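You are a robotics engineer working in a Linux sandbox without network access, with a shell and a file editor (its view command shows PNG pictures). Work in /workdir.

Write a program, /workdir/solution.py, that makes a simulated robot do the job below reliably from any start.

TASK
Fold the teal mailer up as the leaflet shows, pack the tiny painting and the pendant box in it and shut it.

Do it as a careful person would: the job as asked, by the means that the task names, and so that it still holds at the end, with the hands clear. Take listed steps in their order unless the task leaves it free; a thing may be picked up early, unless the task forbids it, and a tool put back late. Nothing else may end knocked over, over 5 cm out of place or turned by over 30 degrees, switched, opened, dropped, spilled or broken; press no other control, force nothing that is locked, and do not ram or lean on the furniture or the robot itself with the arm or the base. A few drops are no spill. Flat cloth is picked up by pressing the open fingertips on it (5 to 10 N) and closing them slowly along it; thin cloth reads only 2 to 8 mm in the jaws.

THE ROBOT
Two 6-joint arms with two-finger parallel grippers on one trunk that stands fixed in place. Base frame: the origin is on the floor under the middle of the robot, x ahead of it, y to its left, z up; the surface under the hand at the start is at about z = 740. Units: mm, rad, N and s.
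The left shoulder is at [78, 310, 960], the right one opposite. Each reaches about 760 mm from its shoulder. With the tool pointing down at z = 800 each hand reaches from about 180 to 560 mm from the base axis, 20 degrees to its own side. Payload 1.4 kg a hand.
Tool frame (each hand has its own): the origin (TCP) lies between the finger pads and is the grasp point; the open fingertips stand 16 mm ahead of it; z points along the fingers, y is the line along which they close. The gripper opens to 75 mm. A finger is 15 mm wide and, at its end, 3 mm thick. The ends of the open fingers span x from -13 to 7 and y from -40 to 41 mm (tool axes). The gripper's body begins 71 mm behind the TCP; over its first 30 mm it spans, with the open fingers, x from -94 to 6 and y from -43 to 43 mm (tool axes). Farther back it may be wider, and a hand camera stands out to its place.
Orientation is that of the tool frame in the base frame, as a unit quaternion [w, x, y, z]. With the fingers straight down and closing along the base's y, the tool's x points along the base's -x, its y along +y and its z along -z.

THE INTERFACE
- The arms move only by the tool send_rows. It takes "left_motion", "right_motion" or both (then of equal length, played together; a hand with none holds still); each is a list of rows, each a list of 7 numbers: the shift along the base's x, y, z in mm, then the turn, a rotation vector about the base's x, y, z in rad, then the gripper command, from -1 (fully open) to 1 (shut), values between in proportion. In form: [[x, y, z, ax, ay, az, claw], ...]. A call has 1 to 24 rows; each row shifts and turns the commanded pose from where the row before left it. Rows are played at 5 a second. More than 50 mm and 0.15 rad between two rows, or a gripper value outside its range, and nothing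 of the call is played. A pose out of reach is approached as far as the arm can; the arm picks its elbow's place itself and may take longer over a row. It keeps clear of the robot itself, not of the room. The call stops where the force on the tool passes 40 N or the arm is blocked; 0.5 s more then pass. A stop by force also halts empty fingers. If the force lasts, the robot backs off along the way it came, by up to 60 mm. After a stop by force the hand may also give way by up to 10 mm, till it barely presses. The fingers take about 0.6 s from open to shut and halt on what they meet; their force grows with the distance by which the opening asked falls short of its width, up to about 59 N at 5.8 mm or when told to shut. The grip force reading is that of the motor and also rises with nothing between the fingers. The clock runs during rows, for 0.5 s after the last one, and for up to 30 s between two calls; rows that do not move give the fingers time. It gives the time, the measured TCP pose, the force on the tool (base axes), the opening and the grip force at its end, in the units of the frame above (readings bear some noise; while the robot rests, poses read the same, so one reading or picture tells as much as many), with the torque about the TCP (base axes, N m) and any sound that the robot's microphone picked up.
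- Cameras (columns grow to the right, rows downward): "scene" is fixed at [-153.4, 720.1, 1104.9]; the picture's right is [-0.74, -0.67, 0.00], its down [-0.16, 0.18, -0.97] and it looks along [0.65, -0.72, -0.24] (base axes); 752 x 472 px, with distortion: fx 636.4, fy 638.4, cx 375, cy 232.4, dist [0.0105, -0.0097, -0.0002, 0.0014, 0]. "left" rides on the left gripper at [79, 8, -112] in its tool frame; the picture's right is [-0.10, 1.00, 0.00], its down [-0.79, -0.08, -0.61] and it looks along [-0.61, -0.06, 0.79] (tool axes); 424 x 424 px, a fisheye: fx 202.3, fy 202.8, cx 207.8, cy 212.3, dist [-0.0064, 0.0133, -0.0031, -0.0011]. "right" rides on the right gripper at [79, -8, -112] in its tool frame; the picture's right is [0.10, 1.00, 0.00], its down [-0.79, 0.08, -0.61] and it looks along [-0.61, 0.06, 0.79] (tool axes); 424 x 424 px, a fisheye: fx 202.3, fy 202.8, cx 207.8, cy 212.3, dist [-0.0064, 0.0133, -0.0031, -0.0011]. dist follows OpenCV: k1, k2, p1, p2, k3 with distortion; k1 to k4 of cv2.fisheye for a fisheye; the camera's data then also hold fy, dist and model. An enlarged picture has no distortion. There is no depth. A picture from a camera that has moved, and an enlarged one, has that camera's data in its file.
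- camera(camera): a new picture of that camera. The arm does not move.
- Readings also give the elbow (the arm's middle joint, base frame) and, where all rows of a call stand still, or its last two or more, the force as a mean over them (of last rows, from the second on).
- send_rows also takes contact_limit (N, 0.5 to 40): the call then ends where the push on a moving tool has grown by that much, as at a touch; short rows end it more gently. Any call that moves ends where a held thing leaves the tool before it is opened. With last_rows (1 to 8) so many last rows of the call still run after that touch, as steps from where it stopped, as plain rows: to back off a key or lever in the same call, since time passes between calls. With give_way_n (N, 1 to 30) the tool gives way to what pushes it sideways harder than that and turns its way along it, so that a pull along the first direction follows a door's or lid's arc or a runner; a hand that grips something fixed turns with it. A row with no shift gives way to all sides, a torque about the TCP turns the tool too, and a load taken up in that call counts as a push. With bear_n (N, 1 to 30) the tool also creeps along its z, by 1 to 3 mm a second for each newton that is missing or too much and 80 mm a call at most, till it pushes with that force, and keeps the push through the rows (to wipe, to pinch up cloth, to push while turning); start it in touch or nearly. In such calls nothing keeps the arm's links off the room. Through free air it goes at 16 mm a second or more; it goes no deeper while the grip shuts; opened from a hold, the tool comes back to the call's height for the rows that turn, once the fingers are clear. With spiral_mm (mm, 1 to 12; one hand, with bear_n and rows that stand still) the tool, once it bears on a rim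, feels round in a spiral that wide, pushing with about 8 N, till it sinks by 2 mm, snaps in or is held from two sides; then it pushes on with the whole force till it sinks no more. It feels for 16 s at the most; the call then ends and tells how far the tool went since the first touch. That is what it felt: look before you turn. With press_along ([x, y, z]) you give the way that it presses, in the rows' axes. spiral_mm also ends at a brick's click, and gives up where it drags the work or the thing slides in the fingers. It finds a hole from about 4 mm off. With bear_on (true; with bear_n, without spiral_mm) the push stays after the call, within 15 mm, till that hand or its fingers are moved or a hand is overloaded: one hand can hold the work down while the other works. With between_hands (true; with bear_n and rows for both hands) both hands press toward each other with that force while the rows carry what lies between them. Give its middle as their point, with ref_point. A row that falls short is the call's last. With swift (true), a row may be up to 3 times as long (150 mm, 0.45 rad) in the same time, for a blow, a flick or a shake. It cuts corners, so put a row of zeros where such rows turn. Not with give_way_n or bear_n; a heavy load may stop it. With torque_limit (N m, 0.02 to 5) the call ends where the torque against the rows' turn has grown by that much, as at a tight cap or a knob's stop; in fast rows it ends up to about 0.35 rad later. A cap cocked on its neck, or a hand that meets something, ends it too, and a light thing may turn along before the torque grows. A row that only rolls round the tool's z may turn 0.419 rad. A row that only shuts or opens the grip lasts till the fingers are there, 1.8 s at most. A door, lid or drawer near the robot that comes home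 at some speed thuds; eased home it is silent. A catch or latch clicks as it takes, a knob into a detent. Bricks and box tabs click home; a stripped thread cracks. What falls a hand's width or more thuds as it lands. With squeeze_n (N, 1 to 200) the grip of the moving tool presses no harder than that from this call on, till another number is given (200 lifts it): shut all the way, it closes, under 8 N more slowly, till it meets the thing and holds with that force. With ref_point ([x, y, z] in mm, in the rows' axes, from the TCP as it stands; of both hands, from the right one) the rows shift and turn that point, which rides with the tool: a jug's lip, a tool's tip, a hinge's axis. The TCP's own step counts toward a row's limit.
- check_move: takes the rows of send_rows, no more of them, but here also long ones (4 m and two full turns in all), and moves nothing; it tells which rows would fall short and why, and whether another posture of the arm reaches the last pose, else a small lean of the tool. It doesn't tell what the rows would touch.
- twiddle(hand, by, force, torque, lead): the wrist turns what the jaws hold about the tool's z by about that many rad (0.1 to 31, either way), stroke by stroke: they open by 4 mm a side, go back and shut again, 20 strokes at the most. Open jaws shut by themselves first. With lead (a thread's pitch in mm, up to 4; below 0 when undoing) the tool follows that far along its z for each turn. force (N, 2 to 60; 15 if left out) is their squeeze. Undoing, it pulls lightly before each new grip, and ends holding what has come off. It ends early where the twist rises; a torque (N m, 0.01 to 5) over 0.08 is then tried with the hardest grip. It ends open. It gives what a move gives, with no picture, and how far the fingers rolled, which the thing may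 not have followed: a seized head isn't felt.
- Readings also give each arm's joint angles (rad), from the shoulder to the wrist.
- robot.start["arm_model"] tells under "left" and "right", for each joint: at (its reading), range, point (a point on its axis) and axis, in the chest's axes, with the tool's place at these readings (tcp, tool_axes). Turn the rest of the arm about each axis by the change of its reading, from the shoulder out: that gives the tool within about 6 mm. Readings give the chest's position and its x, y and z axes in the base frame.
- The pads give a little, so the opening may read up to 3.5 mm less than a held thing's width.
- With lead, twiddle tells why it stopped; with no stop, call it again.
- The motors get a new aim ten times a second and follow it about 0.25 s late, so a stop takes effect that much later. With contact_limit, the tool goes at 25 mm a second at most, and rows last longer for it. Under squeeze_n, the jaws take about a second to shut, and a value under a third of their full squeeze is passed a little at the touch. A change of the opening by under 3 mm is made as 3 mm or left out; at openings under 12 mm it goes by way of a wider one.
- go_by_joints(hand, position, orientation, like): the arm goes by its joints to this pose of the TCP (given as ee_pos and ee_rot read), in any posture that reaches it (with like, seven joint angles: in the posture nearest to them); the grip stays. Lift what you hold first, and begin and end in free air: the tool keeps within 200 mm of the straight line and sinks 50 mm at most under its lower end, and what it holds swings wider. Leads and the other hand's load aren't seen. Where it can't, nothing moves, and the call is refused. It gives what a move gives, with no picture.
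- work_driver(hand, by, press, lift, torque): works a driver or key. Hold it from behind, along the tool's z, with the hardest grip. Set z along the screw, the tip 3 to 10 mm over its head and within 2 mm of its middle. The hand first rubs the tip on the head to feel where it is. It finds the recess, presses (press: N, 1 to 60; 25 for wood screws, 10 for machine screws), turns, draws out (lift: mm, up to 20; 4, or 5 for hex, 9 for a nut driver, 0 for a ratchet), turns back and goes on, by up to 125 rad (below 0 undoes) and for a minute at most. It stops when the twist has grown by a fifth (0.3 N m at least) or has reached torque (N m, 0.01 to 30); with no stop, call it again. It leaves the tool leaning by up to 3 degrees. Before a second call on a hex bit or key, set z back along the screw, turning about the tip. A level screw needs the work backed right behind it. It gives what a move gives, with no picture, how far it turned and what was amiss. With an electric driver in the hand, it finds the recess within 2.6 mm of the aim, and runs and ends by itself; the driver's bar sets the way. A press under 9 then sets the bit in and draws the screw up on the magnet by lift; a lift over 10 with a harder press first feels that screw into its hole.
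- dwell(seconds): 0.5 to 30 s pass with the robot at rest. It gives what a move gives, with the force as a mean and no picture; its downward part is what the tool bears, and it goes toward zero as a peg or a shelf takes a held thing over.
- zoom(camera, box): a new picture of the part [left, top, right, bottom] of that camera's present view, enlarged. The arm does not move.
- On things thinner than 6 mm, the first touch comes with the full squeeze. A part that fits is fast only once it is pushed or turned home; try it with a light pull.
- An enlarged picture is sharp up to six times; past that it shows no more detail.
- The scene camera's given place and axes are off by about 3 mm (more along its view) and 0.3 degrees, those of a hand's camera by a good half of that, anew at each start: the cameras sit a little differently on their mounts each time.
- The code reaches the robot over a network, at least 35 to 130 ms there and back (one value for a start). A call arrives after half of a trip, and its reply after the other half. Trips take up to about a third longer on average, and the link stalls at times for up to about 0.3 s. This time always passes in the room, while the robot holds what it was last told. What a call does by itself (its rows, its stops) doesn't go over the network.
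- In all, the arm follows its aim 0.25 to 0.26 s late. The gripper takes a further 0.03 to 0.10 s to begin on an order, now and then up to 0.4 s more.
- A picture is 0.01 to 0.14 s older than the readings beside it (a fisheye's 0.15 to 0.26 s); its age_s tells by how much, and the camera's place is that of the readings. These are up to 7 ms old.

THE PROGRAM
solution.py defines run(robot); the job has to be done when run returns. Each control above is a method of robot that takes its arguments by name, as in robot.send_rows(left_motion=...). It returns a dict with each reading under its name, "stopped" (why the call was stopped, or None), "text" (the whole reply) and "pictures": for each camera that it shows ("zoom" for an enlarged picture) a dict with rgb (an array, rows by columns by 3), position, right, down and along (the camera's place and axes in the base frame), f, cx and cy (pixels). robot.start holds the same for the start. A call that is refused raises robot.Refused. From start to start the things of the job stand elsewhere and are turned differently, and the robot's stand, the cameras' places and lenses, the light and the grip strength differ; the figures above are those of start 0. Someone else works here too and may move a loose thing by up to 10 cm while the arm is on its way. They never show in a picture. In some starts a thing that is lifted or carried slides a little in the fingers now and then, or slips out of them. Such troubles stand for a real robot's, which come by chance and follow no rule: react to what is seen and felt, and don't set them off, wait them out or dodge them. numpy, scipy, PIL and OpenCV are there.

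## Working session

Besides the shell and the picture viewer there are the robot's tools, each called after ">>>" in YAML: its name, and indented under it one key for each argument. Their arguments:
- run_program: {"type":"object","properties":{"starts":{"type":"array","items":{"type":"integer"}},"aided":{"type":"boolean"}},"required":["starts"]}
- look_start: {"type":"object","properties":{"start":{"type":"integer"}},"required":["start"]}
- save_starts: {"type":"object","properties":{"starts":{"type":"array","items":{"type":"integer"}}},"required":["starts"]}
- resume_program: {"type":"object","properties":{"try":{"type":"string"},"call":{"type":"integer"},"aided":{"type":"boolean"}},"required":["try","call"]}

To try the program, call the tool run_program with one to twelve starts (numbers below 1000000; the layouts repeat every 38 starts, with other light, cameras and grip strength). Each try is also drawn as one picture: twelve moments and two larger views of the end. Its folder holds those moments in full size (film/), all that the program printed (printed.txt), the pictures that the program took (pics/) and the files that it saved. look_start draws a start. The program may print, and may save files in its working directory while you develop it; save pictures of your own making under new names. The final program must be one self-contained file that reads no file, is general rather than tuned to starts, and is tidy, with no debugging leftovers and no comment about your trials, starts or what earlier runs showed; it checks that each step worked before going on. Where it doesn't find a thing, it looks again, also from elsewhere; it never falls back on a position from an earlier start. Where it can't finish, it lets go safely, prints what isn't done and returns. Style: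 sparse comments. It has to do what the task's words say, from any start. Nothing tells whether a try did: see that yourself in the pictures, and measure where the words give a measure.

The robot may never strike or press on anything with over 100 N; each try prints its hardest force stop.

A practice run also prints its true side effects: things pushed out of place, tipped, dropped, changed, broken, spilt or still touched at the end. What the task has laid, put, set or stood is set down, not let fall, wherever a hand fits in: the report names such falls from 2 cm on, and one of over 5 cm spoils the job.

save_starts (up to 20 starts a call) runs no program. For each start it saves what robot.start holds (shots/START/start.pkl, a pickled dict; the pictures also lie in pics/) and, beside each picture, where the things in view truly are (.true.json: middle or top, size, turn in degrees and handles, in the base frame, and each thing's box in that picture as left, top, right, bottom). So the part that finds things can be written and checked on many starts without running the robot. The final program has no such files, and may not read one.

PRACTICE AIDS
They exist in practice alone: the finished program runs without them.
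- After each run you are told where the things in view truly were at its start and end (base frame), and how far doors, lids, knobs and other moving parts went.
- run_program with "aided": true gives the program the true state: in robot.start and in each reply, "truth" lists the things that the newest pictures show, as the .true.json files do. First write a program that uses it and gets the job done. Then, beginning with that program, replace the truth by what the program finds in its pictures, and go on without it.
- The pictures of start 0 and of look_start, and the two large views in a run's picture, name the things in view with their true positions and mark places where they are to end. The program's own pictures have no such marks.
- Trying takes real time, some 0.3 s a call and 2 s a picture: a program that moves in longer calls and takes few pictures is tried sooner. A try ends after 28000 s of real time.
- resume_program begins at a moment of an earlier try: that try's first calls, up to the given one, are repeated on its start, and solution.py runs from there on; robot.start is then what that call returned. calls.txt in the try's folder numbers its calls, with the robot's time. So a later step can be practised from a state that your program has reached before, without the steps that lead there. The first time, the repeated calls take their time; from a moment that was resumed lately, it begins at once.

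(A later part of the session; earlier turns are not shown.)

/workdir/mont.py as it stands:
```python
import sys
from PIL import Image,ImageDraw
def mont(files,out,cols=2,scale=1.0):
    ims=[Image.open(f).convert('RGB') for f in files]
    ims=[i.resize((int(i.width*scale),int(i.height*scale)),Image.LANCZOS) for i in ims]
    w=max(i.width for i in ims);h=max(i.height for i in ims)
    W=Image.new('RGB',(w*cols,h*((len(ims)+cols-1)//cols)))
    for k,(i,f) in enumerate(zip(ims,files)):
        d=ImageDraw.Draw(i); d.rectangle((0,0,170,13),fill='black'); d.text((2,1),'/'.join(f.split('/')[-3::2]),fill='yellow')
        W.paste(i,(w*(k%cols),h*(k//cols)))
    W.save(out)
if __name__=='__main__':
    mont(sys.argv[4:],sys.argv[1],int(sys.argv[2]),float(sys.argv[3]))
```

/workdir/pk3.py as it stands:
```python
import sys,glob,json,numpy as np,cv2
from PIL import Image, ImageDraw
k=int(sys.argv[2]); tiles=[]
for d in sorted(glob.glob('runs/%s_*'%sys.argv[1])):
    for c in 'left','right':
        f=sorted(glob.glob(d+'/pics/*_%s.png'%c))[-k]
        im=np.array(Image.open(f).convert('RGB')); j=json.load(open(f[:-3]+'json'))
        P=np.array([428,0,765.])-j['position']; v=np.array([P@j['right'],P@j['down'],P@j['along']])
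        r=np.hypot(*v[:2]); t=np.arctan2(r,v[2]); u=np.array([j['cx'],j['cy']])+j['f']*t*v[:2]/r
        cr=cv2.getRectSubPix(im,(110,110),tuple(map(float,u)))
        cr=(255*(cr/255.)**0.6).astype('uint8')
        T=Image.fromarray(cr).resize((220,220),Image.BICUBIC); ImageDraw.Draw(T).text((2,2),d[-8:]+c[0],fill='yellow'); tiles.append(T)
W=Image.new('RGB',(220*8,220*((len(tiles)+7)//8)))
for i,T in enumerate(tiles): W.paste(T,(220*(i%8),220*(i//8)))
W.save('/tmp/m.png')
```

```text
truly, at the start (base frame, mm): teal mailer middle [391.0, -23.0, 741.0], turned -72.0 degrees; tiny painting middle [458.0, 227.0, 748.0], turned 13.0 degrees; teal mailer inside top [395.0, -21.0, 743.0], turned -72.0 degrees; pendant box middle [651.0, -365.0, 749.0], turned -50.0 degrees; teal mailer right front ear middle [347.0, -151.0, 741.0], turned to -0.0 degrees (shut 90.0, open 0.0); teal mailer right outer wall middle [428.0, -135.0, 741.0], turned to -0.0 degrees (shut 90.0, open 0.0); teal mailer right wall top middle [438.0, -166.0, 741.0], turned to 0.0 degrees (shut 90.0, open 0.0); teal mailer right inner wall middle [448.0, -197.0, 741.0], turned to 0.0 degrees (shut 90.0, open 0.0); teal mailer front wall middle [312.0, -48.0, 741.0], turned to 0.0 degrees (shut 90.0, open 0.0); teal mailer right back ear middle [503.0, -100.0, 741.0], turned to 0.0 degrees (shut 90.0, open 0.0); teal mailer back wall middle [471.0, 3.0, 741.0], turned to -0.0 degrees (shut 90.0, open 0.0); teal mailer left front ear middle [280.0, 55.0, 741.0], turned to -0.0 degrees (shut 90.0, open 0.0); teal mailer right lid wing middle [580.0, -65.0, 741.0], turned to 0.0 degrees (shut 90.0, open 0.0); teal mailer left outer wall middle [355.0, 90.0, 741.0], turned to -0.0 degrees (shut 90.0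, open 0.0); teal mailer lid middle [549.0, 29.0, 741.0], turned to -0.0 degrees (shut 90.0, open 0.0); teal mailer left back ear middle [436.0, 106.0, 741.0], turned to 0.0 degrees (shut 90.0, open 0.0)
truly, at the end (base frame, mm): teal mailer middle [436.0, 7.0, 741.0], turned -97.0 degrees; teal mailer left wall top middle [446.0, 92.0, 800.0], turned to 92.7 degrees (shut 90.0, open 0.0); teal mailer right wall top middle [425.0, -78.0, 800.0], turned to 92.3 degrees (shut 90.0, open 0.0); teal mailer left outer wall middle [447.0, 95.0, 771.0], turned to 89.5 degrees (shut 90.0, open 0.0); teal mailer left lid wing middle [446.0, 84.0, 777.0], turned to 88.9 degrees (shut 90.0, open 0.0); teal mailer left inner wall middle [446.0, 88.0, 771.0], turned to 86.6 degrees (shut 90.0, open 0.0); teal mailer right outer wall middle [424.0, -81.0, 771.0], turned to 89.5 degrees (shut 90.0, open 0.0); teal mailer right lid wing middle [427.0, -70.0, 777.0], turned to 88.7 degrees (shut 90.0, open 0.0); teal mailer right inner wall middle [425.0, -74.0, 771.0], turned to 87.2 degrees (shut 90.0, open 0.0); teal mailer lid middle [436.0, 7.0, 798.0], turned to 91.5 degrees (shut 90.0, open 0.0); teal mailer front wall middle [382.0, 14.0, 771.0], turned to 89.3 degrees (shut 90.0, open 0.0); teal mailer tuck flap middle [385.0, 13.0, 770.0], turned to 88.1 degrees (shut 90.0, open 0.0); teal mailer back wall middle [489.0, 0.0, 771.0], turned to 91.0 degrees (shut 90.0, open 0.0)
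truly, parts that move: teal mailer right front ear turns from 90 (shut) to 0 (open) degrees: -0 at the start, -6.6 to 142.4 on the way, 89.5 at the end; teal mailer right outer wall turns from 90 (shut) to 0 (open) degrees: -0 at the start, -0 to 90.4 on the way, 89.5 at the end; teal mailer right wall top turns from 90 (shut) to 0 (open) degrees: 0 at the start, 0 to 98.8 on the way, 92.3 at the end; teal mailer right inner wall turns from 90 (shut) to 0 (open) degrees: 0 at the start, 0 to 112.2 on the way, 87.2 at the end; teal mailer front wall turns from 90 (shut) to 0 (open) degrees: 0 at the start, 0 to 138 on the way, 89.3 at the end; teal mailer right back ear turns from 90 (shut) to 0 (open) degrees: 0 at the start, -8.4 to 135.3 on the way, 89.5 at the end; teal mailer back wall turns from 90 (shut) to 0 (open) degrees: -0 at the start, -0 to 138.9 on the way, 91 at the end; teal mailer left front ear turns from 90 (shut) to 0 (open) degrees: -0 at the start, -6.6 to 141.2 on the way, 89.5 at the end
The mailer is folded, packed and shut.

start 139: the program ran to its end; ended at 999 s after 706 calls; force stops 0; side effects: none; picture: runs/093_start139/film.png
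truly, at the start (base frame, mm): teal mailer middle [401.0, -151.0, 741.0], turned -108.0 degrees; tiny painting middle [426.0, 115.0, 748.0], turned -22.0 degrees; teal mailer inside top [405.0, -152.0, 743.0], turned -108.0 degrees; pendant box middle [525.0, -406.0, 749.0], turned 76.0 degrees; teal mailer right inner wall middle [346.0, -325.0, 741.0], turned to 0.0 degrees (shut 90.0, open 0.0); teal mailer right wall top middle [355.0, -294.0, 741.0], turned to 0.0 degrees (shut 90.0, open 0.0); teal mailer left front ear middle [356.0, -22.0, 741.0], turned to -0.0 degrees (shut 90.0, open 0.0); teal mailer right outer wall middle [365.0, -263.0, 741.0], turned to -0.0 degrees (shut 90.0, open 0.0); teal mailer right back ear middle [446.0, -279.0, 741.0], turned to 0.0 degrees (shut 90.0, open 0.0); teal mailer front wall middle [322.0, -125.0, 741.0], turned to 0.0 degrees (shut 90.0, open 0.0); teal mailer right front ear middle [290.0, -229.0, 741.0], turned to -0.0 degrees (shut 90.0, open 0.0); teal mailer left outer wall middle [437.0, -38.0, 741.0], turned to -0.0 degrees (shut 90.0, open 0.0); teal mailer left wall top middle [447.0, -7.0, 741.0], turned to 0.0 degrees (shut 90.0, open 0.0); teal mailer left inner wall middle [456.0, 24.0, 741.0], turned to 0.0 degrees (shut 90.0, open 0.0); teal mailer right lid wing middle [529.0, -295.0, 741.0], turned to 0.0 degrees (shut 90.0, open 0.0); teal mailer back wall middle [481.0, -176.0, 741.0], turned to -0.0 degrees (shut 90.0, open 0.0)
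truly, at the end (base frame, mm): teal mailer middle [433.0, 2.0, 741.0], turned -89.0 degrees; teal mailer left wall top middle [432.0, 87.0, 801.0], turned to 88.1 degrees (shut 90.0, open 0.0); teal mailer right wall top middle [433.0, -83.0, 801.0], turned to 87.5 degrees (shut 90.0, open 0.0); teal mailer left outer wall middle [432.0, 90.0, 771.0], turned to 89.5 degrees (shut 90.0, open 0.0); teal mailer left inner wall middle [432.0, 83.0, 772.0], turned to 91.2 degrees (shut 90.0, open 0.0); teal mailer right outer wall middle [434.0, -87.0, 771.0], turned to 89.5 degrees (shut 90.0, open 0.0); teal mailer right inner wall middle [433.0, -79.0, 772.0], turned to 91.8 degrees (shut 90.0, open 0.0); teal mailer right lid wing middle [434.0, -75.0, 777.0], turned to 88.9 degrees (shut 90.0, open 0.0); teal mailer lid middle [433.0, 2.0, 798.0], turned to 91.5 degrees (shut 90.0, open 0.0); teal mailer front wall middle [378.0, 1.0, 771.0], turned to 89.3 degrees (shut 90.0, open 0.0); teal mailer tuck flap middle [381.0, 1.0, 770.0], turned to 88.1 degrees (shut 90.0, open 0.0); teal mailer back wall middle [486.0, 2.0, 771.0], turned to 91.1 degrees (shut 90.0, open 0.0)
truly, parts that move: teal mailer right inner wall turns from 90 (shut) to 0 (open) degrees: 0 at the start, 0 to 111.6 on the way, 91.8 at the end; teal mailer right wall top turns from 90 (shut) to 0 (open) degrees: 0 at the start, 0 to 98.7 on the way, 87.5 at the end; teal mailer left front ear turns from 90 (shut) to 0 (open) degrees: -0 at the start, -6 to 139.4 on the way, 89.5 at the end; teal mailer right outer wall turns from 90 (shut) to 0 (open) degrees: -0 at the start, -0 to 90.4 on the way, 89.5 at the end; teal mailer right back ear turns from 90 (shut) to 0 (open) degrees: 0 at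 the start, -4.4 to 138.2 on the way, 89.5 at the end; teal mailer front wall turns from 90 (shut) to 0 (open) degrees: 0 at the start, 0 to 137.7 on the way, 89.3 at the end; teal mailer right front ear turns from 90 (shut) to 0 (open) degrees: -0 at the start, -6 to 142.5 on the way, 89.5 at the end; teal mailer left outer wall turns from 90 (shut) to 0 (open) degrees: -0 at the start, -0 to 90.4 on the way, 89.5 at the end
The mailer is folded, packed and shut.

start 141: the program ran to its end; ended at 894 s after 591 calls; force stops 0; side effects: none; picture: runs/093_start141/film.png
truly, at the start (base frame, mm): teal mailer middle [550.0, 79.0, 741.0], turned 47.0 degrees; tiny painting middle [580.0, 404.0, 748.0], turned -61.0 degrees; teal mailer inside top [547.0, 82.0, 743.0], turned 47.0 degrees; pendant box middle [597.0, -239.0, 749.0], turned 179.0 degrees; teal mailer tuck flap middle [371.0, 245.0, 741.0], turned to -0.0 degrees (shut 90.0, open 0.0); teal mailer left lid wing middle [362.0, 120.0, 741.0], turned to 0.0 degrees (shut 90.0, open 0.0); teal mailer lid middle [429.0, 192.0, 741.0], turned to -0.0 degrees (shut 90.0, open 0.0); teal mailer back wall middle [489.0, 136.0, 741.0], turned to -0.0 degrees (shut 90.0, open 0.0); teal mailer left back ear middle [416.0, 55.0, 741.0], turned to 0.0 degrees (shut 90.0, open 0.0); teal mailer right lid wing middle [495.0, 264.0, 741.0], turned to 0.0 degrees (shut 90.0, open 0.0); teal mailer right back ear middle [564.0, 215.0, 741.0], turned to 0.0 degrees (shut 90.0, open 0.0); teal mailer left outer wall middle [470.0, -7.0, 741.0], turned to -0.0 degrees (shut 90.0, open 0.0); teal mailer left wall top middle [448.0, -31.0, 741.0], turned to 0.0 degrees (shut 90.0, open 0.0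); teal mailer left inner wall middle [426.0, -55.0, 741.0], turned to 0.0 degrees (shut 90.0, open 0.0); teal mailer right outer wall middle [630.0, 166.0, 741.0], turned to -0.0 degrees (shut 90.0, open 0.0); teal mailer right wall top middle [653.0, 190.0, 741.0], turned to 0.0 degrees (shut 90.0, open 0.0)
truly, at the end (base frame, mm): teal mailer middle [422.0, -6.0, 741.0], turned -97.0 degrees; teal mailer right wall top middle [412.0, -91.0, 800.0], turned to 91.9 degrees (shut 90.0, open 0.0); teal mailer right outer wall middle [411.0, -94.0, 771.0], turned to 89.5 degrees (shut 90.0, open 0.0); teal mailer left wall top middle [433.0, 78.0, 800.0], turned to 90.6 degrees (shut 90.0, open 0.0); teal mailer right lid wing middle [414.0, -83.0, 777.0], turned to 88.9 degrees (shut 90.0, open 0.0); teal mailer right inner wall middle [412.0, -87.0, 771.0], turned to 87.4 degrees (shut 90.0, open 0.0); teal mailer left outer wall middle [433.0, 81.0, 771.0], turned to 89.5 degrees (shut 90.0, open 0.0); teal mailer left inner wall middle [432.0, 74.0, 771.0], turned to 88.7 degrees (shut 90.0, open 0.0); teal mailer left lid wing middle [433.0, 70.0, 777.0], turned to 88.9 degrees (shut 90.0, open 0.0); teal mailer lid middle [423.0, -6.0, 798.0], turned to 91.5 degrees (shut 90.0, open 0.0); teal mailer front wall middle [368.0, 0.0, 771.0], turned to 89.3 degrees (shut 90.0, open 0.0); teal mailer tuck flap middle [371.0, 0.0, 770.0], turned to 88.1 degrees (shut 90.0, open 0.0); teal mailer back wall middle [475.0, -13.0, 771.0], turned to 91.0 degrees (shut 90.0, open 0.0)
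truly, parts that move: teal mailer tuck flap turns from 90 (shut) to 0 (open) degrees: -0 at the start, -1.9 to 123.4 on the way, 88.1 at the end; teal mailer left lid wing turns from 90 (shut) to 0 (open) degrees: 0 at the start, 0 to 102 on the way, 88.9 at the end; teal mailer lid turns from 90 (shut) to 0 (open) degrees: -0 at the start, -17.2 to 91.5 on the way, 91.5 at the end; teal mailer back wall turns from 90 (shut) to 0 (open) degrees: -0 at the start, -0 to 137 on the way, 91 at the end; teal mailer left back ear turns from 90 (shut) to 0 (open) degrees: 0 at the start, -4.5 to 141.7 on the way, 89.5 at the end; teal mailer right lid wing turns from 90 (shut) to 0 (open) degrees: 0 at the start, 0 to 104.4 on the way, 88.9 at the end; teal mailer right back ear turns from 90 (shut) to 0 (open) degrees: 0 at the start, -4.5 to 140.5 on the way, 89.5 at the end; teal mailer left outer wall turns from 90 (shut) to 0 (open) degrees: -0 at the start, -0 to 90.4 on the way, 89.5 at the end
The mailer is folded, packed and shut.

start 142: the program ran to its end; ended at 939 s after 626 calls; force stops 0; side effects: none; picture: runs/093_start142/film.png
truly, at the start (base frame, mm): teal mailer middle [279.0, -185.0, 741.0], turned -59.0 degrees; tiny painting middle [272.0, 170.0, 748.0], turned 117.0 degrees; teal mailer inside top [282.0, -183.0, 743.0], turned -59.0 degrees; pendant box middle [352.0, -479.0, 749.0], turned -45.0 degrees; teal mailer left back ear middle [292.0, -50.0, 741.0], turned to 0.0 degrees (shut 90.0, open 0.0); teal mailer left lid wing middle [369.0, -15.0, 741.0], turned to 0.0 degrees (shut 90.0, open 0.0); teal mailer left wall top middle [200.0, -57.0, 741.0], turned to 0.0 degrees (shut 90.0, open 0.0); teal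 mailer left inner wall middle [183.0, -29.0, 741.0], turned to 0.0 degrees (shut 90.0, open 0.0); teal mailer left outer wall middle [217.0, -85.0, 741.0], turned to -0.0 degrees (shut 90.0, open 0.0); teal mailer back wall middle [350.0, -142.0, 741.0], turned to -0.0 degrees (shut 90.0, open 0.0); teal mailer lid middle [420.0, -99.0, 741.0], turned to -0.0 degrees (shut 90.0, open 0.0); teal mailer left front ear middle [152.0, -135.0, 741.0], turned to -0.0 degrees (shut 90.0, open 0.0); teal mailer tuck flap middle [487.0, -58.0, 741.0], turned to -0.0 degrees (shut 90.0, open 0.0); teal mailer front wall middle [208.0, -229.0, 741.0], turned to 0.0 degrees (shut 90.0, open 0.0); teal mailer right lid wing middle [472.0, -183.0, 741.0], turned to 0.0 degrees (shut 90.0, open 0.0); teal mailer right back ear middle [406.0, -235.0, 741.0], turned to 0.0 degrees (shut 90.0, open 0.0)
truly, at the end (base frame, mm): teal mailer middle [415.0, 11.0, 741.0], turned -92.0 degrees; teal mailer left wall top middle [418.0, 97.0, 801.0], turned to 89.6 degrees (shut 90.0, open 0.0); teal mailer left outer wall middle [418.0, 100.0, 771.0], turned to 89.5 degrees (shut 90.0, open 0.0); teal mailer right wall top middle [413.0, -74.0, 800.0], turned to 91.4 degrees (shut 90.0, open 0.0); teal mailer left lid wing middle [419.0, 89.0, 777.0], turned to 88.9 degrees (shut 90.0, open 0.0); teal mailer left inner wall middle [418.0, 93.0, 772.0], turned to 89.7 degrees (shut 90.0, open 0.0); teal mailer right outer wall middle [413.0, -77.0, 771.0], turned to 89.5 degrees (shut 90.0, open 0.0); teal mailer right lid wing middle [414.0, -66.0, 777.0], turned to 88.9 degrees (shut 90.0, open 0.0); teal mailer right inner wall middle [413.0, -70.0, 771.0], turned to 87.9 degrees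 (shut 90.0, open 0.0); teal mailer lid middle [416.0, 11.0, 798.0], turned to 91.5 degrees (shut 90.0, open 0.0); teal mailer front wall middle [361.0, 13.0, 771.0], turned to 89.4 degrees (shut 90.0, open 0.0); teal mailer tuck flap middle [364.0, 13.0, 770.0], turned to 88.1 degrees (shut 90.0, open 0.0); teal mailer back wall middle [469.0, 10.0, 771.0], turned to 91.1 degrees (shut 90.0, open 0.0)
truly, parts that move: teal mailer left back ear turns from 90 (shut) to 0 (open) degrees: 0 at the start, -7.1 to 138.5 on the way, 89.5 at the end; teal mailer left lid wing turns from 90 (shut) to 0 (open) degrees: 0 at the start, 0 to 101.2 on the way, 88.9 at the end; teal mailer left wall top turns from 90 (shut) to 0 (open) degrees: 0 at the start, 0 to 98.2 on the way, 89.6 at the end; teal mailer left inner wall turns from 90 (shut) to 0 (open) degrees: 0 at the start, 0 to 111.1 on the way, 89.7 at the end; teal mailer left outer wall turns from 90 (shut) to 0 (open) degrees: -0 at the start, -0 to 90.4 on the way, 89.5 at the end; teal mailer back wall turns from 90 (shut) to 0 (open) degrees: -0 at the start, -0 to 138.2 on the way, 91.1 at the end; teal mailer lid turns from 90 (shut) to 0 (open) degrees: -0 at the start, -23.3 to 91.5 on the way, 91.5 at the end; teal mailer left front ear turns from 90 (shut) to 0 (open) degrees: -0 at the start, -5.1 to 138 on the way, 89.5 at the end
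The mailer is folded, packed and shut.

start 143: the program ran to its end; ended at 945 s after 593 calls; force stops 0; side effects: none; picture: runs/093_start143/film.png
truly, at the start (base frame, mm): teal mailer middle [464.0, -112.0, 741.0], turned -43.0 degrees; tiny painting middle [485.0, 227.0, 748.0], turned 114.0 degrees; teal mailer inside top [467.0, -109.0, 743.0], turned -43.0 degrees; pendant box middle [326.0, -437.0, 749.0], turned -50.0 degrees; teal mailer left inner wall middle [330.0, 12.0, 741.0], turned to 0.0 degrees (shut 90.0, open 0.0); teal mailer left wall top middle [354.0, -10.0, 741.0], turned to 0.0 degrees (shut 90.0, open 0.0); teal mailer left outer wall middle [378.0, -32.0, 741.0], turned to -0.0 degrees (shut 90.0, open 0.0); teal mailer left back ear middle [440.0, 22.0, 741.0], turned to 0.0 degrees (shut 90.0, open 0.0); teal mailer left front ear middle [329.0, -99.0, 741.0], turned to -0.0 degrees (shut 90.0, open 0.0); teal mailer left lid wing middle [505.0, 76.0, 741.0], turned to 0.0 degrees (shut 90.0, open 0.0); teal mailer front wall middle [408.0, -173.0, 741.0], turned to 0.0 degrees (shut 90.0, open 0.0); teal mailer back wall middle [521.0, -51.0, 741.0], turned to -0.0 degrees (shut 90.0, open 0.0); teal mailer right front ear middle [488.0, -246.0, 741.0], turned to -0.0 degrees (shut 90.0, open 0.0); teal mailer lid middle [577.0, 9.0, 741.0], turned to -0.0 degrees (shut 90.0, open 0.0); teal mailer tuck flap middle [630.0, 67.0, 741.0], turned to -0.0 degrees (shut 90.0, open 0.0); teal mailer right outer wall middle [551.0, -192.0, 741.0], turned to -0.0 degrees (shut 90.0, open 0.0)
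truly, at the end (base frame, mm): teal mailer middle [412.0, 7.0, 741.0], turned -93.0 degrees; teal mailer left wall top middle [416.0, 92.0, 801.0], turned to 89.4 degrees (shut 90.0, open 0.0); teal mailer right wall top middle [408.0, -78.0, 801.0], turned to 90.0 degrees (shut 90.0, open 0.0); teal mailer left outer wall middle [416.0, 96.0, 771.0], turned to 89.5 degrees (shut 90.0, open 0.0); teal mailer left lid wing middle [417.0, 84.0, 777.0], turned to 88.9 degrees (shut 90.0, open 0.0); teal mailer left inner wall middle [416.0, 88.0, 772.0], turned to 89.9 degrees (shut 90.0, open 0.0); teal mailer right outer wall middle [408.0, -81.0, 771.0], turned to 89.5 degrees (shut 90.0, open 0.0); teal mailer right inner wall middle [408.0, -74.0, 772.0], turned to 89.6 degrees (shut 90.0, open 0.0); teal mailer right lid wing middle [409.0, -70.0, 777.0], turned to 88.6 degrees (shut 90.0, open 0.0); teal mailer lid middle [413.0, 7.0, 798.0], turned to 91.5 degrees (shut 90.0, open 0.0); teal mailer front wall middle [358.0, 10.0, 771.0], turned to 89.3 degrees (shut 90.0, open 0.0); teal mailer tuck flap middle [361.0, 10.0, 770.0], turned to 88.1 degrees (shut 90.0, open 0.0); teal mailer back wall middle [465.0, 5.0, 771.0], turned to 91.0 degrees (shut 90.0, open 0.0)
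truly, parts that move: teal mailer left inner wall turns from 90 (shut) to 0 (open) degrees: 0 at the start, 0 to 108.3 on the way, 89.9 at the end; teal mailer left wall top turns from 90 (shut) to 0 (open) degrees: 0 at the start, 0 to 99.4 on the way, 89.4 at the end; teal mailer left outer wall turns from 90 (shut) to 0 (open) degrees: -0 at the start, -0 to 90.4 on the way, 89.5 at the end; teal mailer left back ear turns from 90 (shut) to 0 (open) degrees: 0 at the start, -8 to 137.7 on the way, 89.5 at the end; teal mailer left front ear turns from 90 (shut) to 0 (open) degrees: -0 at the start, -4.9 to 144.6 on the way, 89.5 at the end; teal mailer left lid wing turns from 90 (shut) to 0 (open) degrees: 0 at the start, -0.4 to 101.2 on the way, 88.9 at the end; teal mailer front wall turns from 90 (shut) to 0 (open) degrees: 0 at the start, 0 to 137.2 on the way, 89.3 at the end; teal mailer back wall turns from 90 (shut) to 0 (open) degrees: -0 at the start, -0 to 138.7 on the way, 91 at the end
The mailer is folded, packed and shut.

start 144: the program ran to its end; ended at 926 s after 580 calls; force stops 0; side effects: none; picture: runs/093_start144/film.png
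truly, at the start (base frame, mm): teal mailer middle [329.0, -67.0, 741.0], turned -97.0 degrees; tiny painting middle [477.0, 116.0, 748.0], turned -10.0 degrees; teal mailer inside top [333.0, -67.0, 743.0], turned -97.0 degrees; pendant box middle [334.0, -352.0, 749.0], turned 144.0 degrees; teal mailer right inner wall middle [308.0, -249.0, 741.0], turned to 0.0 degrees (shut 90.0, open 0.0); teal mailer right wall top middle [311.0, -217.0, 741.0], turned to 0.0 degrees (shut 90.0, open 0.0); teal mailer right outer wall middle [315.0, -184.0, 741.0], turned to -0.0 degrees (shut 90.0, open 0.0); teal mailer right front ear middle [235.0, -165.0, 741.0], turned to -0.0 degrees (shut 90.0, open 0.0); teal mailer right back ear middle [398.0, -184.0, 741.0], turned to 0.0 degrees (shut 90.0, open 0.0); teal mailer right lid wing middle [482.0, -184.0, 741.0], turned to 0.0 degrees (shut 90.0, open 0.0); teal mailer front wall middle [246.0, -57.0, 741.0], turned to 0.0 degrees (shut 90.0, open 0.0); teal mailer back wall middle [412.0, -77.0, 741.0], turned to -0.0 degrees (shut 90.0, open 0.0); teal mailer lid middle [493.0, -86.0, 741.0], turned to -0.0 degrees (shut 90.0, open 0.0); teal mailer left inner wall middle [350.0, 115.0, 741.0], turned to 0.0 degrees (shut 90.0, open 0.0); teal mailer left front ear middle [260.0, 50.0, 741.0], turned to -0.0 degrees (shut 90.0, open 0.0); teal mailer left outer wall middle [342.0, 50.0, 741.0], turned to -0.0 degrees (shut 90.0, open 0.0)
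truly, at the end (base frame, mm): teal mailer middle [424.0, 13.0, 741.0], turned -90.0 degrees; teal mailer left wall top middle [424.0, 98.0, 800.0], turned to 90.6 degrees (shut 90.0, open 0.0); teal mailer left outer wall middle [424.0, 101.0, 771.0], turned to 89.5 degrees (shut 90.0, open 0.0); teal mailer right wall top middle [424.0, -72.0, 801.0], turned to 89.8 degrees (shut 90.0, open 0.0); teal mailer left lid wing middle [425.0, 90.0, 777.0], turned to 88.9 degrees (shut 90.0, open 0.0); teal mailer left inner wall middle [424.0, 94.0, 771.0], turned to 88.7 degrees (shut 90.0, open 0.0); teal mailer right outer wall middle [424.0, -76.0, 771.0], turned to 89.5 degrees (shut 90.0, open 0.0); teal mailer right inner wall middle [424.0, -69.0, 772.0], turned to 89.5 degrees (shut 90.0, open 0.0); teal mailer right lid wing middle [425.0, -65.0, 777.0], turned to 88.9 degrees (shut 90.0, open 0.0); teal mailer lid middle [424.0, 13.0, 798.0], turned to 91.5 degrees (shut 90.0, open 0.0); teal mailer front wall middle [370.0, 13.0, 771.0], turned to 89.3 degrees (shut 90.0, open 0.0); teal mailer tuck flap middle [373.0, 13.0, 770.0], turned to 88.1 degrees (shut 90.0, open 0.0); teal mailer back wall middle [477.0, 13.0, 771.0], turned to 91.1 degrees (shut 90.0, open 0.0)
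truly, parts that move: teal mailer right inner wall turns from 90 (shut) to 0 (open) degrees: 0 at the start, 0 to 108.2 on the way, 89.5 at the end; teal mailer right wall top turns from 90 (shut) to 0 (open) degrees: 0 at the start, 0 to 99.4 on the way, 89.8 at the end; teal mailer right outer wall turns from 90 (shut) to 0 (open) degrees: -0 at the start, -0 to 90.4 on the way, 89.5 at the end; teal mailer right front ear turns from 90 (shut) to 0 (open) degrees: -0 at the start, -6.7 to 144.7 on the way, 89.5 at the end; teal mailer right back ear turns from 90 (shut) to 0 (open) degrees: 0 at the start, -6.4 to 136.9 on the way, 89.5 at the end; teal mailer right lid wing turns from 90 (shut) to 0 (open) degrees: 0 at the start, 0 to 102 on the way, 88.9 at the end; teal mailer front wall turns from 90 (shut) to 0 (open) degrees: 0 at the start, 0 to 138 on the way, 89.3 at the end; teal mailer back wall turns from 90 (shut) to 0 (open) degrees: -0 at the start, -0.1 to 137.9 on the way, 91.1 at the end
The mailer is folded, packed and shut.
```

```bash
cd /workdir; cp final.py final_093.py; python3 pk3.py 093 10; cp /tmp/m.png /tmp/m1.png; ls runs/093_start131/pics/*.png | tail -66 | head -40 | xargs -n1 basename | tr '\n' ' '; echo; sed -n 440,525p runs/093_start131/calls.txt | tr '\n' ';'
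```

```text
456_zoom.png 470_left.png 471_right.png 472_zoom.png 479_left.png 480_right.png 485_left.png 486_right.png 487_zoom.png 496_left.png 497_right.png 498_zoom.png 503_left.png 504_right.png 509_left.png 510_right.png 511_zoom.png 519_left.png 520_right.png 521_zoom.png 535_left.png 536_right.png 537_zoom.png 543_left.png 544_right.png 548_left.png 549_right.png 553_left.png 554_right.png 558_left.png 559_right.png 563_left.png 564_right.png 570_left.png 571_right.png 572_zoom.png 581_left.png 582_right.png 583_zoom.png 621_left.png 
440 703.1 s send_rows;441 705.7 s send_rows;442 707.4 s send_rows;443 709.7 s send_rows;444 712.1 s send_rows;445 713.2 s dwell;446 714.5 s dwell;447 714.6 s camera;448 714.7 s camera;449 714.9 s zoom;450 717.7 s send_rows;451 718.8 s dwell;452 720.0 s dwell;453 720.1 s camera;454 720.2 s camera;455 722.8 s send_rows;456 726.3 s send_rows;457 727.7 s send_rows;458 728.9 s dwell;459 729.0 s camera;460 729.2 s camera;461 729.5 s zoom;462 734.4 s send_rows;463 736.4 s send_rows;464 738.8 s send_rows;465 741.4 s send_rows;466 742.5 s dwell;467 743.3 s go_by_joints;468 744.5 s dwell;469 744.6 s camera;470 744.7 s camera;471 744.9 s zoom;472 746.9 s send_rows;473 748.5 s send_rows;474 750.0 s send_rows;475 752.0 s send_rows;476 753.5 s send_rows;477 755.0 s send_rows;478 756.5 s send_rows;479 758.6 s send_rows;480 760.1 s send_rows;481 761.2 s dwell;482 762.0 s go_by_joints;483 763.2 s dwell;484 763.3 s camera;485 763.5 s camera;486 763.6 s zoom;487 765.3 s send_rows;488 766.4 s dwell;489 768.7 s send_rows;490 769.8 s dwell;491 771.0 s dwell;492 771.1 s camera;493 771.3 s camera;494 774.4 s send_rows;495 775.5 s dwell;496 776.7 s dwell;497 776.8 s camera;498 777.0 s camera;499 779.3 s send_rows;500 780.4 s dwell;501 781.5 s dwell;502 781.7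 s camera;503 781.8 s camera;504 783.7 s send_rows;505 784.8 s dwell;506 786.0 s dwell;507 786.1 s camera;508 786.3 s camera;509 789.0 s send_rows;510 790.1 s dwell;511 791.2 s dwell;512 791.4 s camera;513 791.7 s camera;514 794.4 s send_rows;515 797.9 s send_rows;516 799.3 s send_rows;517 800.5 s dwell;518 800.6 s camera;519 800.7 s camera;520 800.9 s zoom;521 802.2 s send_rows;522 805.7 s send_rows;523 808.3 s send_rows;524 809.8 s send_rows;525 812.2 s send_rows;
```

View /tmp/m1.png

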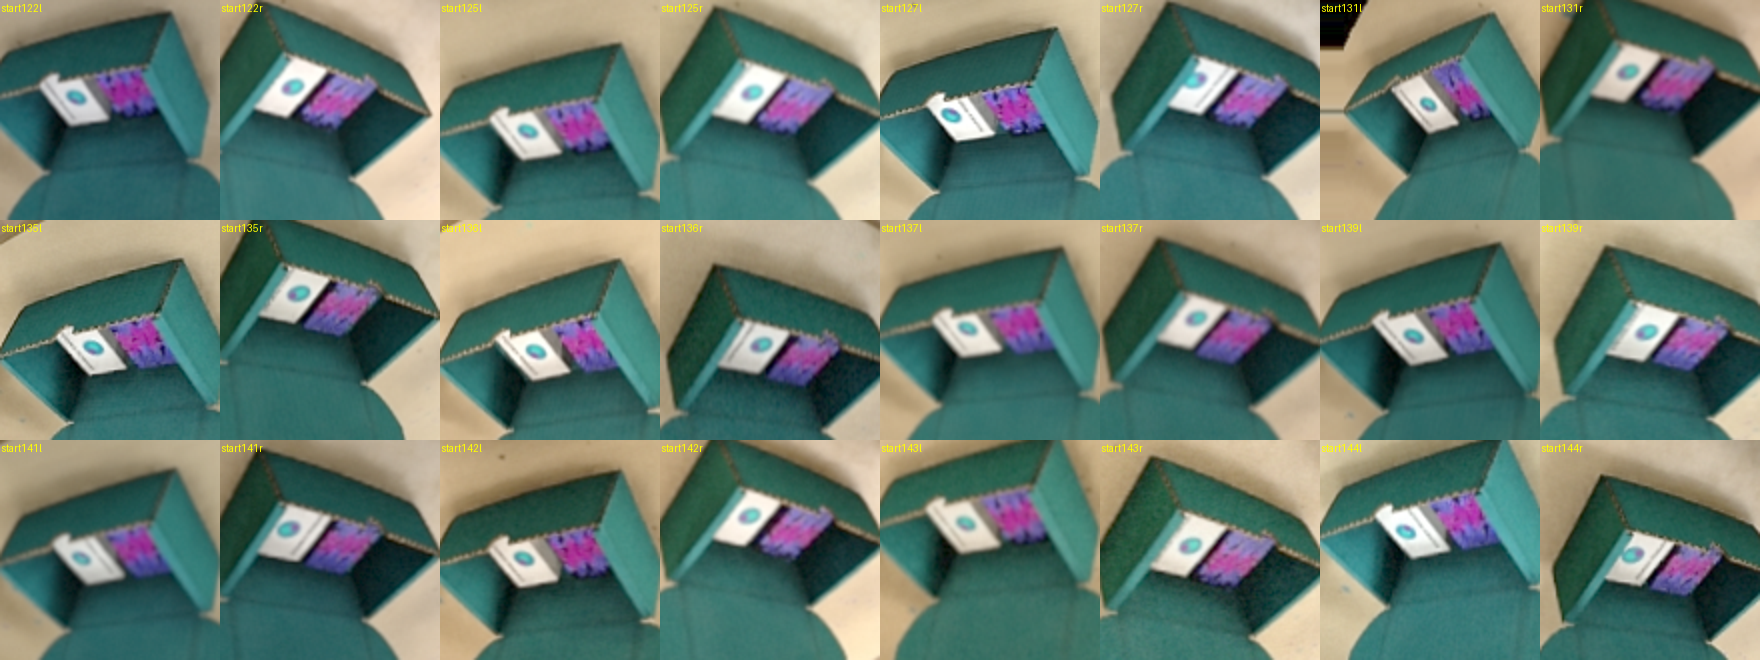

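```bash
cd /workdir/runs/093_start131/pics; python3 ../../../mont.py /tmp/m.png 4 0.8 510_right.png 511_zoom.png 520_right.png 521_zoom.png 536_right.png 537_zoom.png 544_right.png 549_right.png 564_right.png 571_right.png 572_zoom.png 583_zoom.png
```

```text
(no output)
```

View /tmp/m.png

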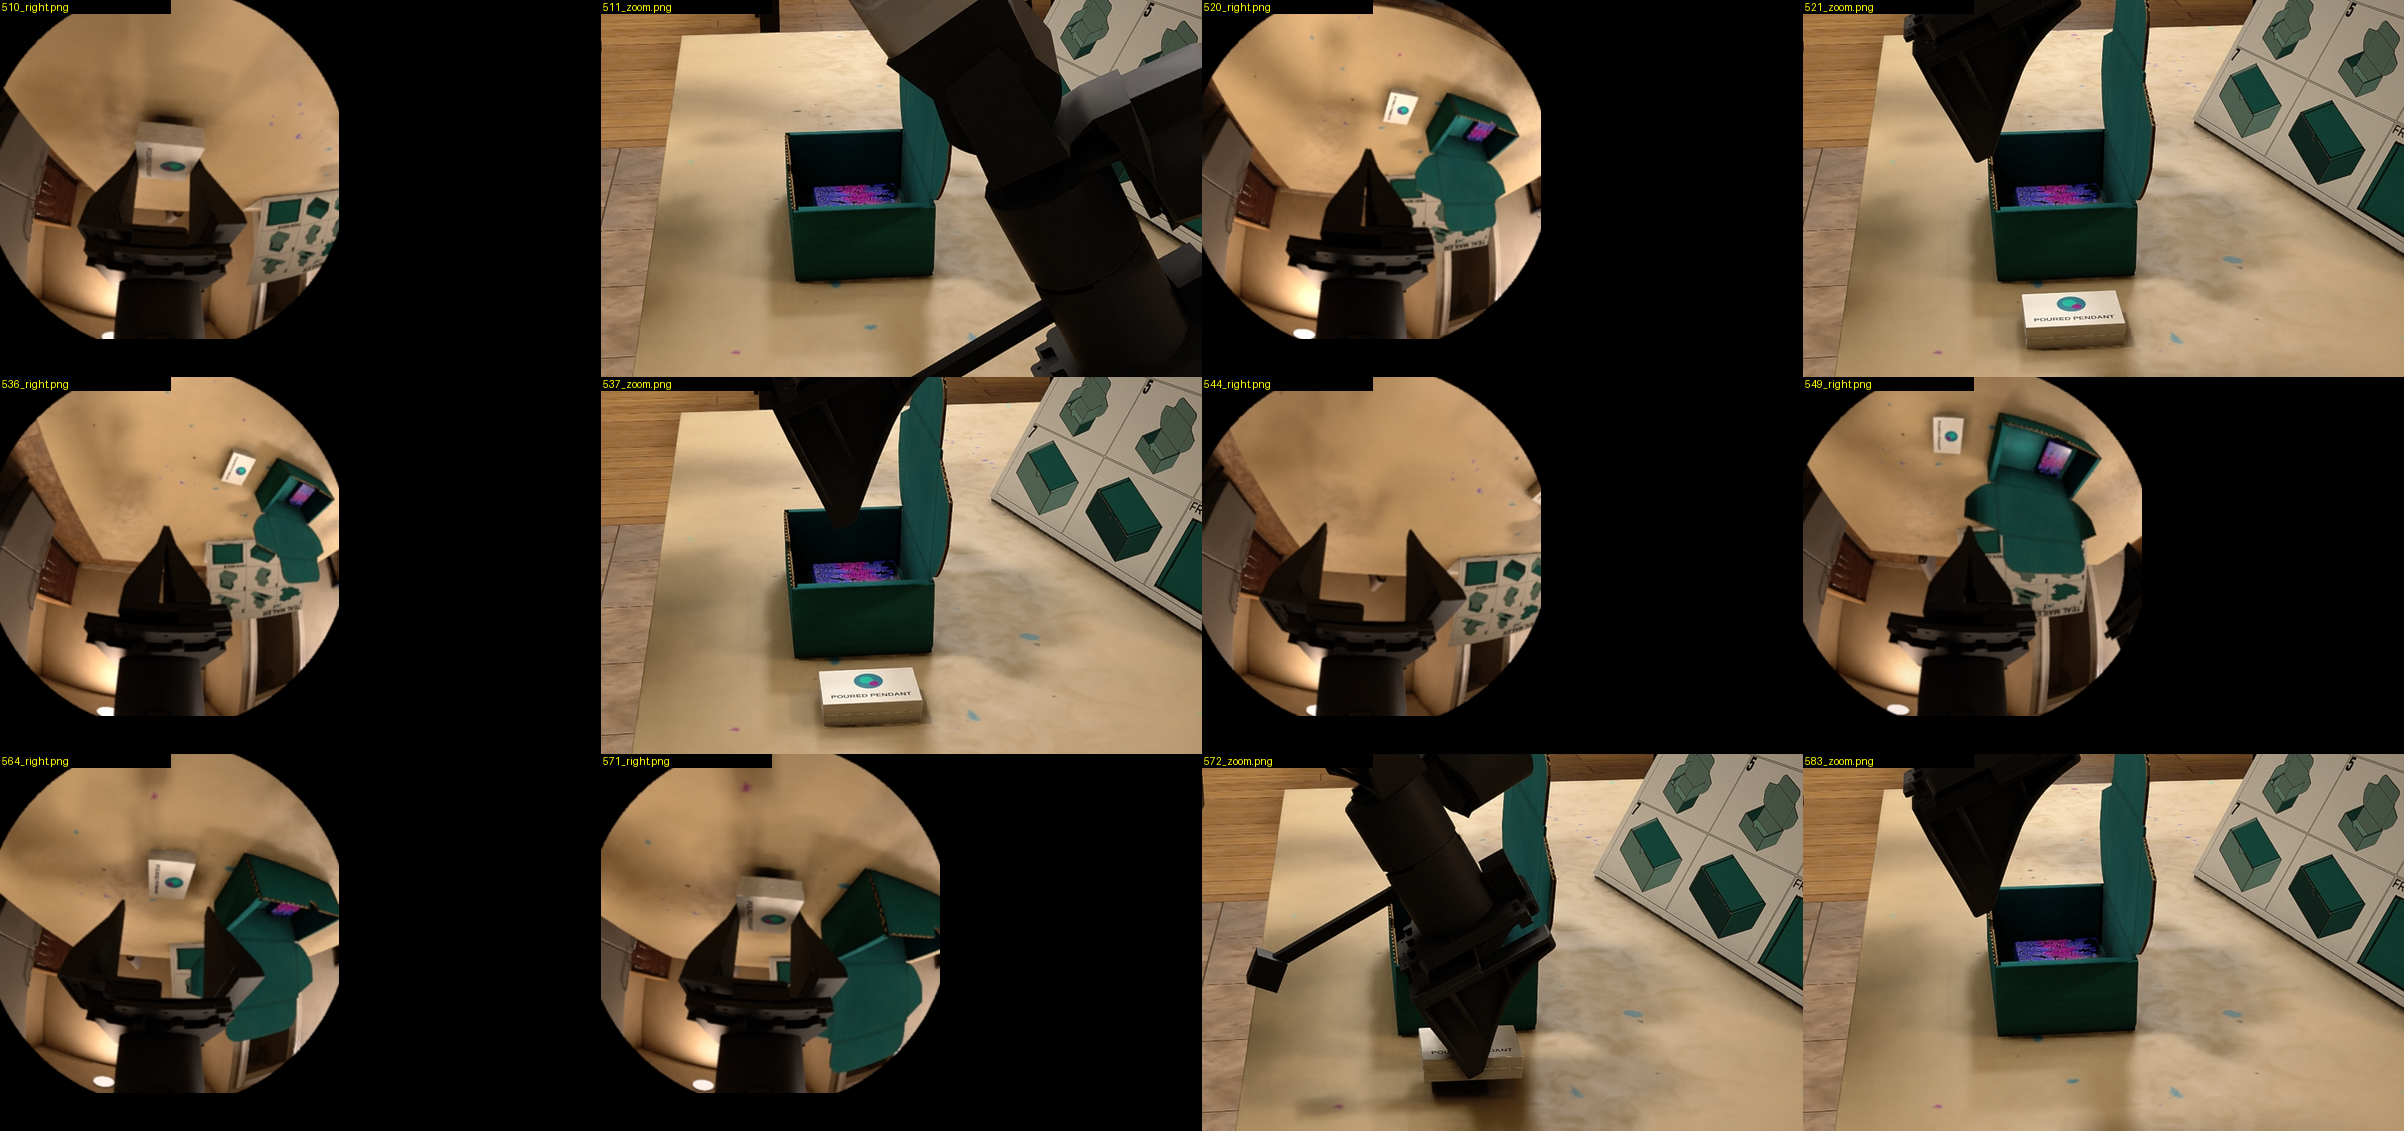

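```bash
cd /workdir; cmp solution.py final_093.py && echo same
```

```text
same
```

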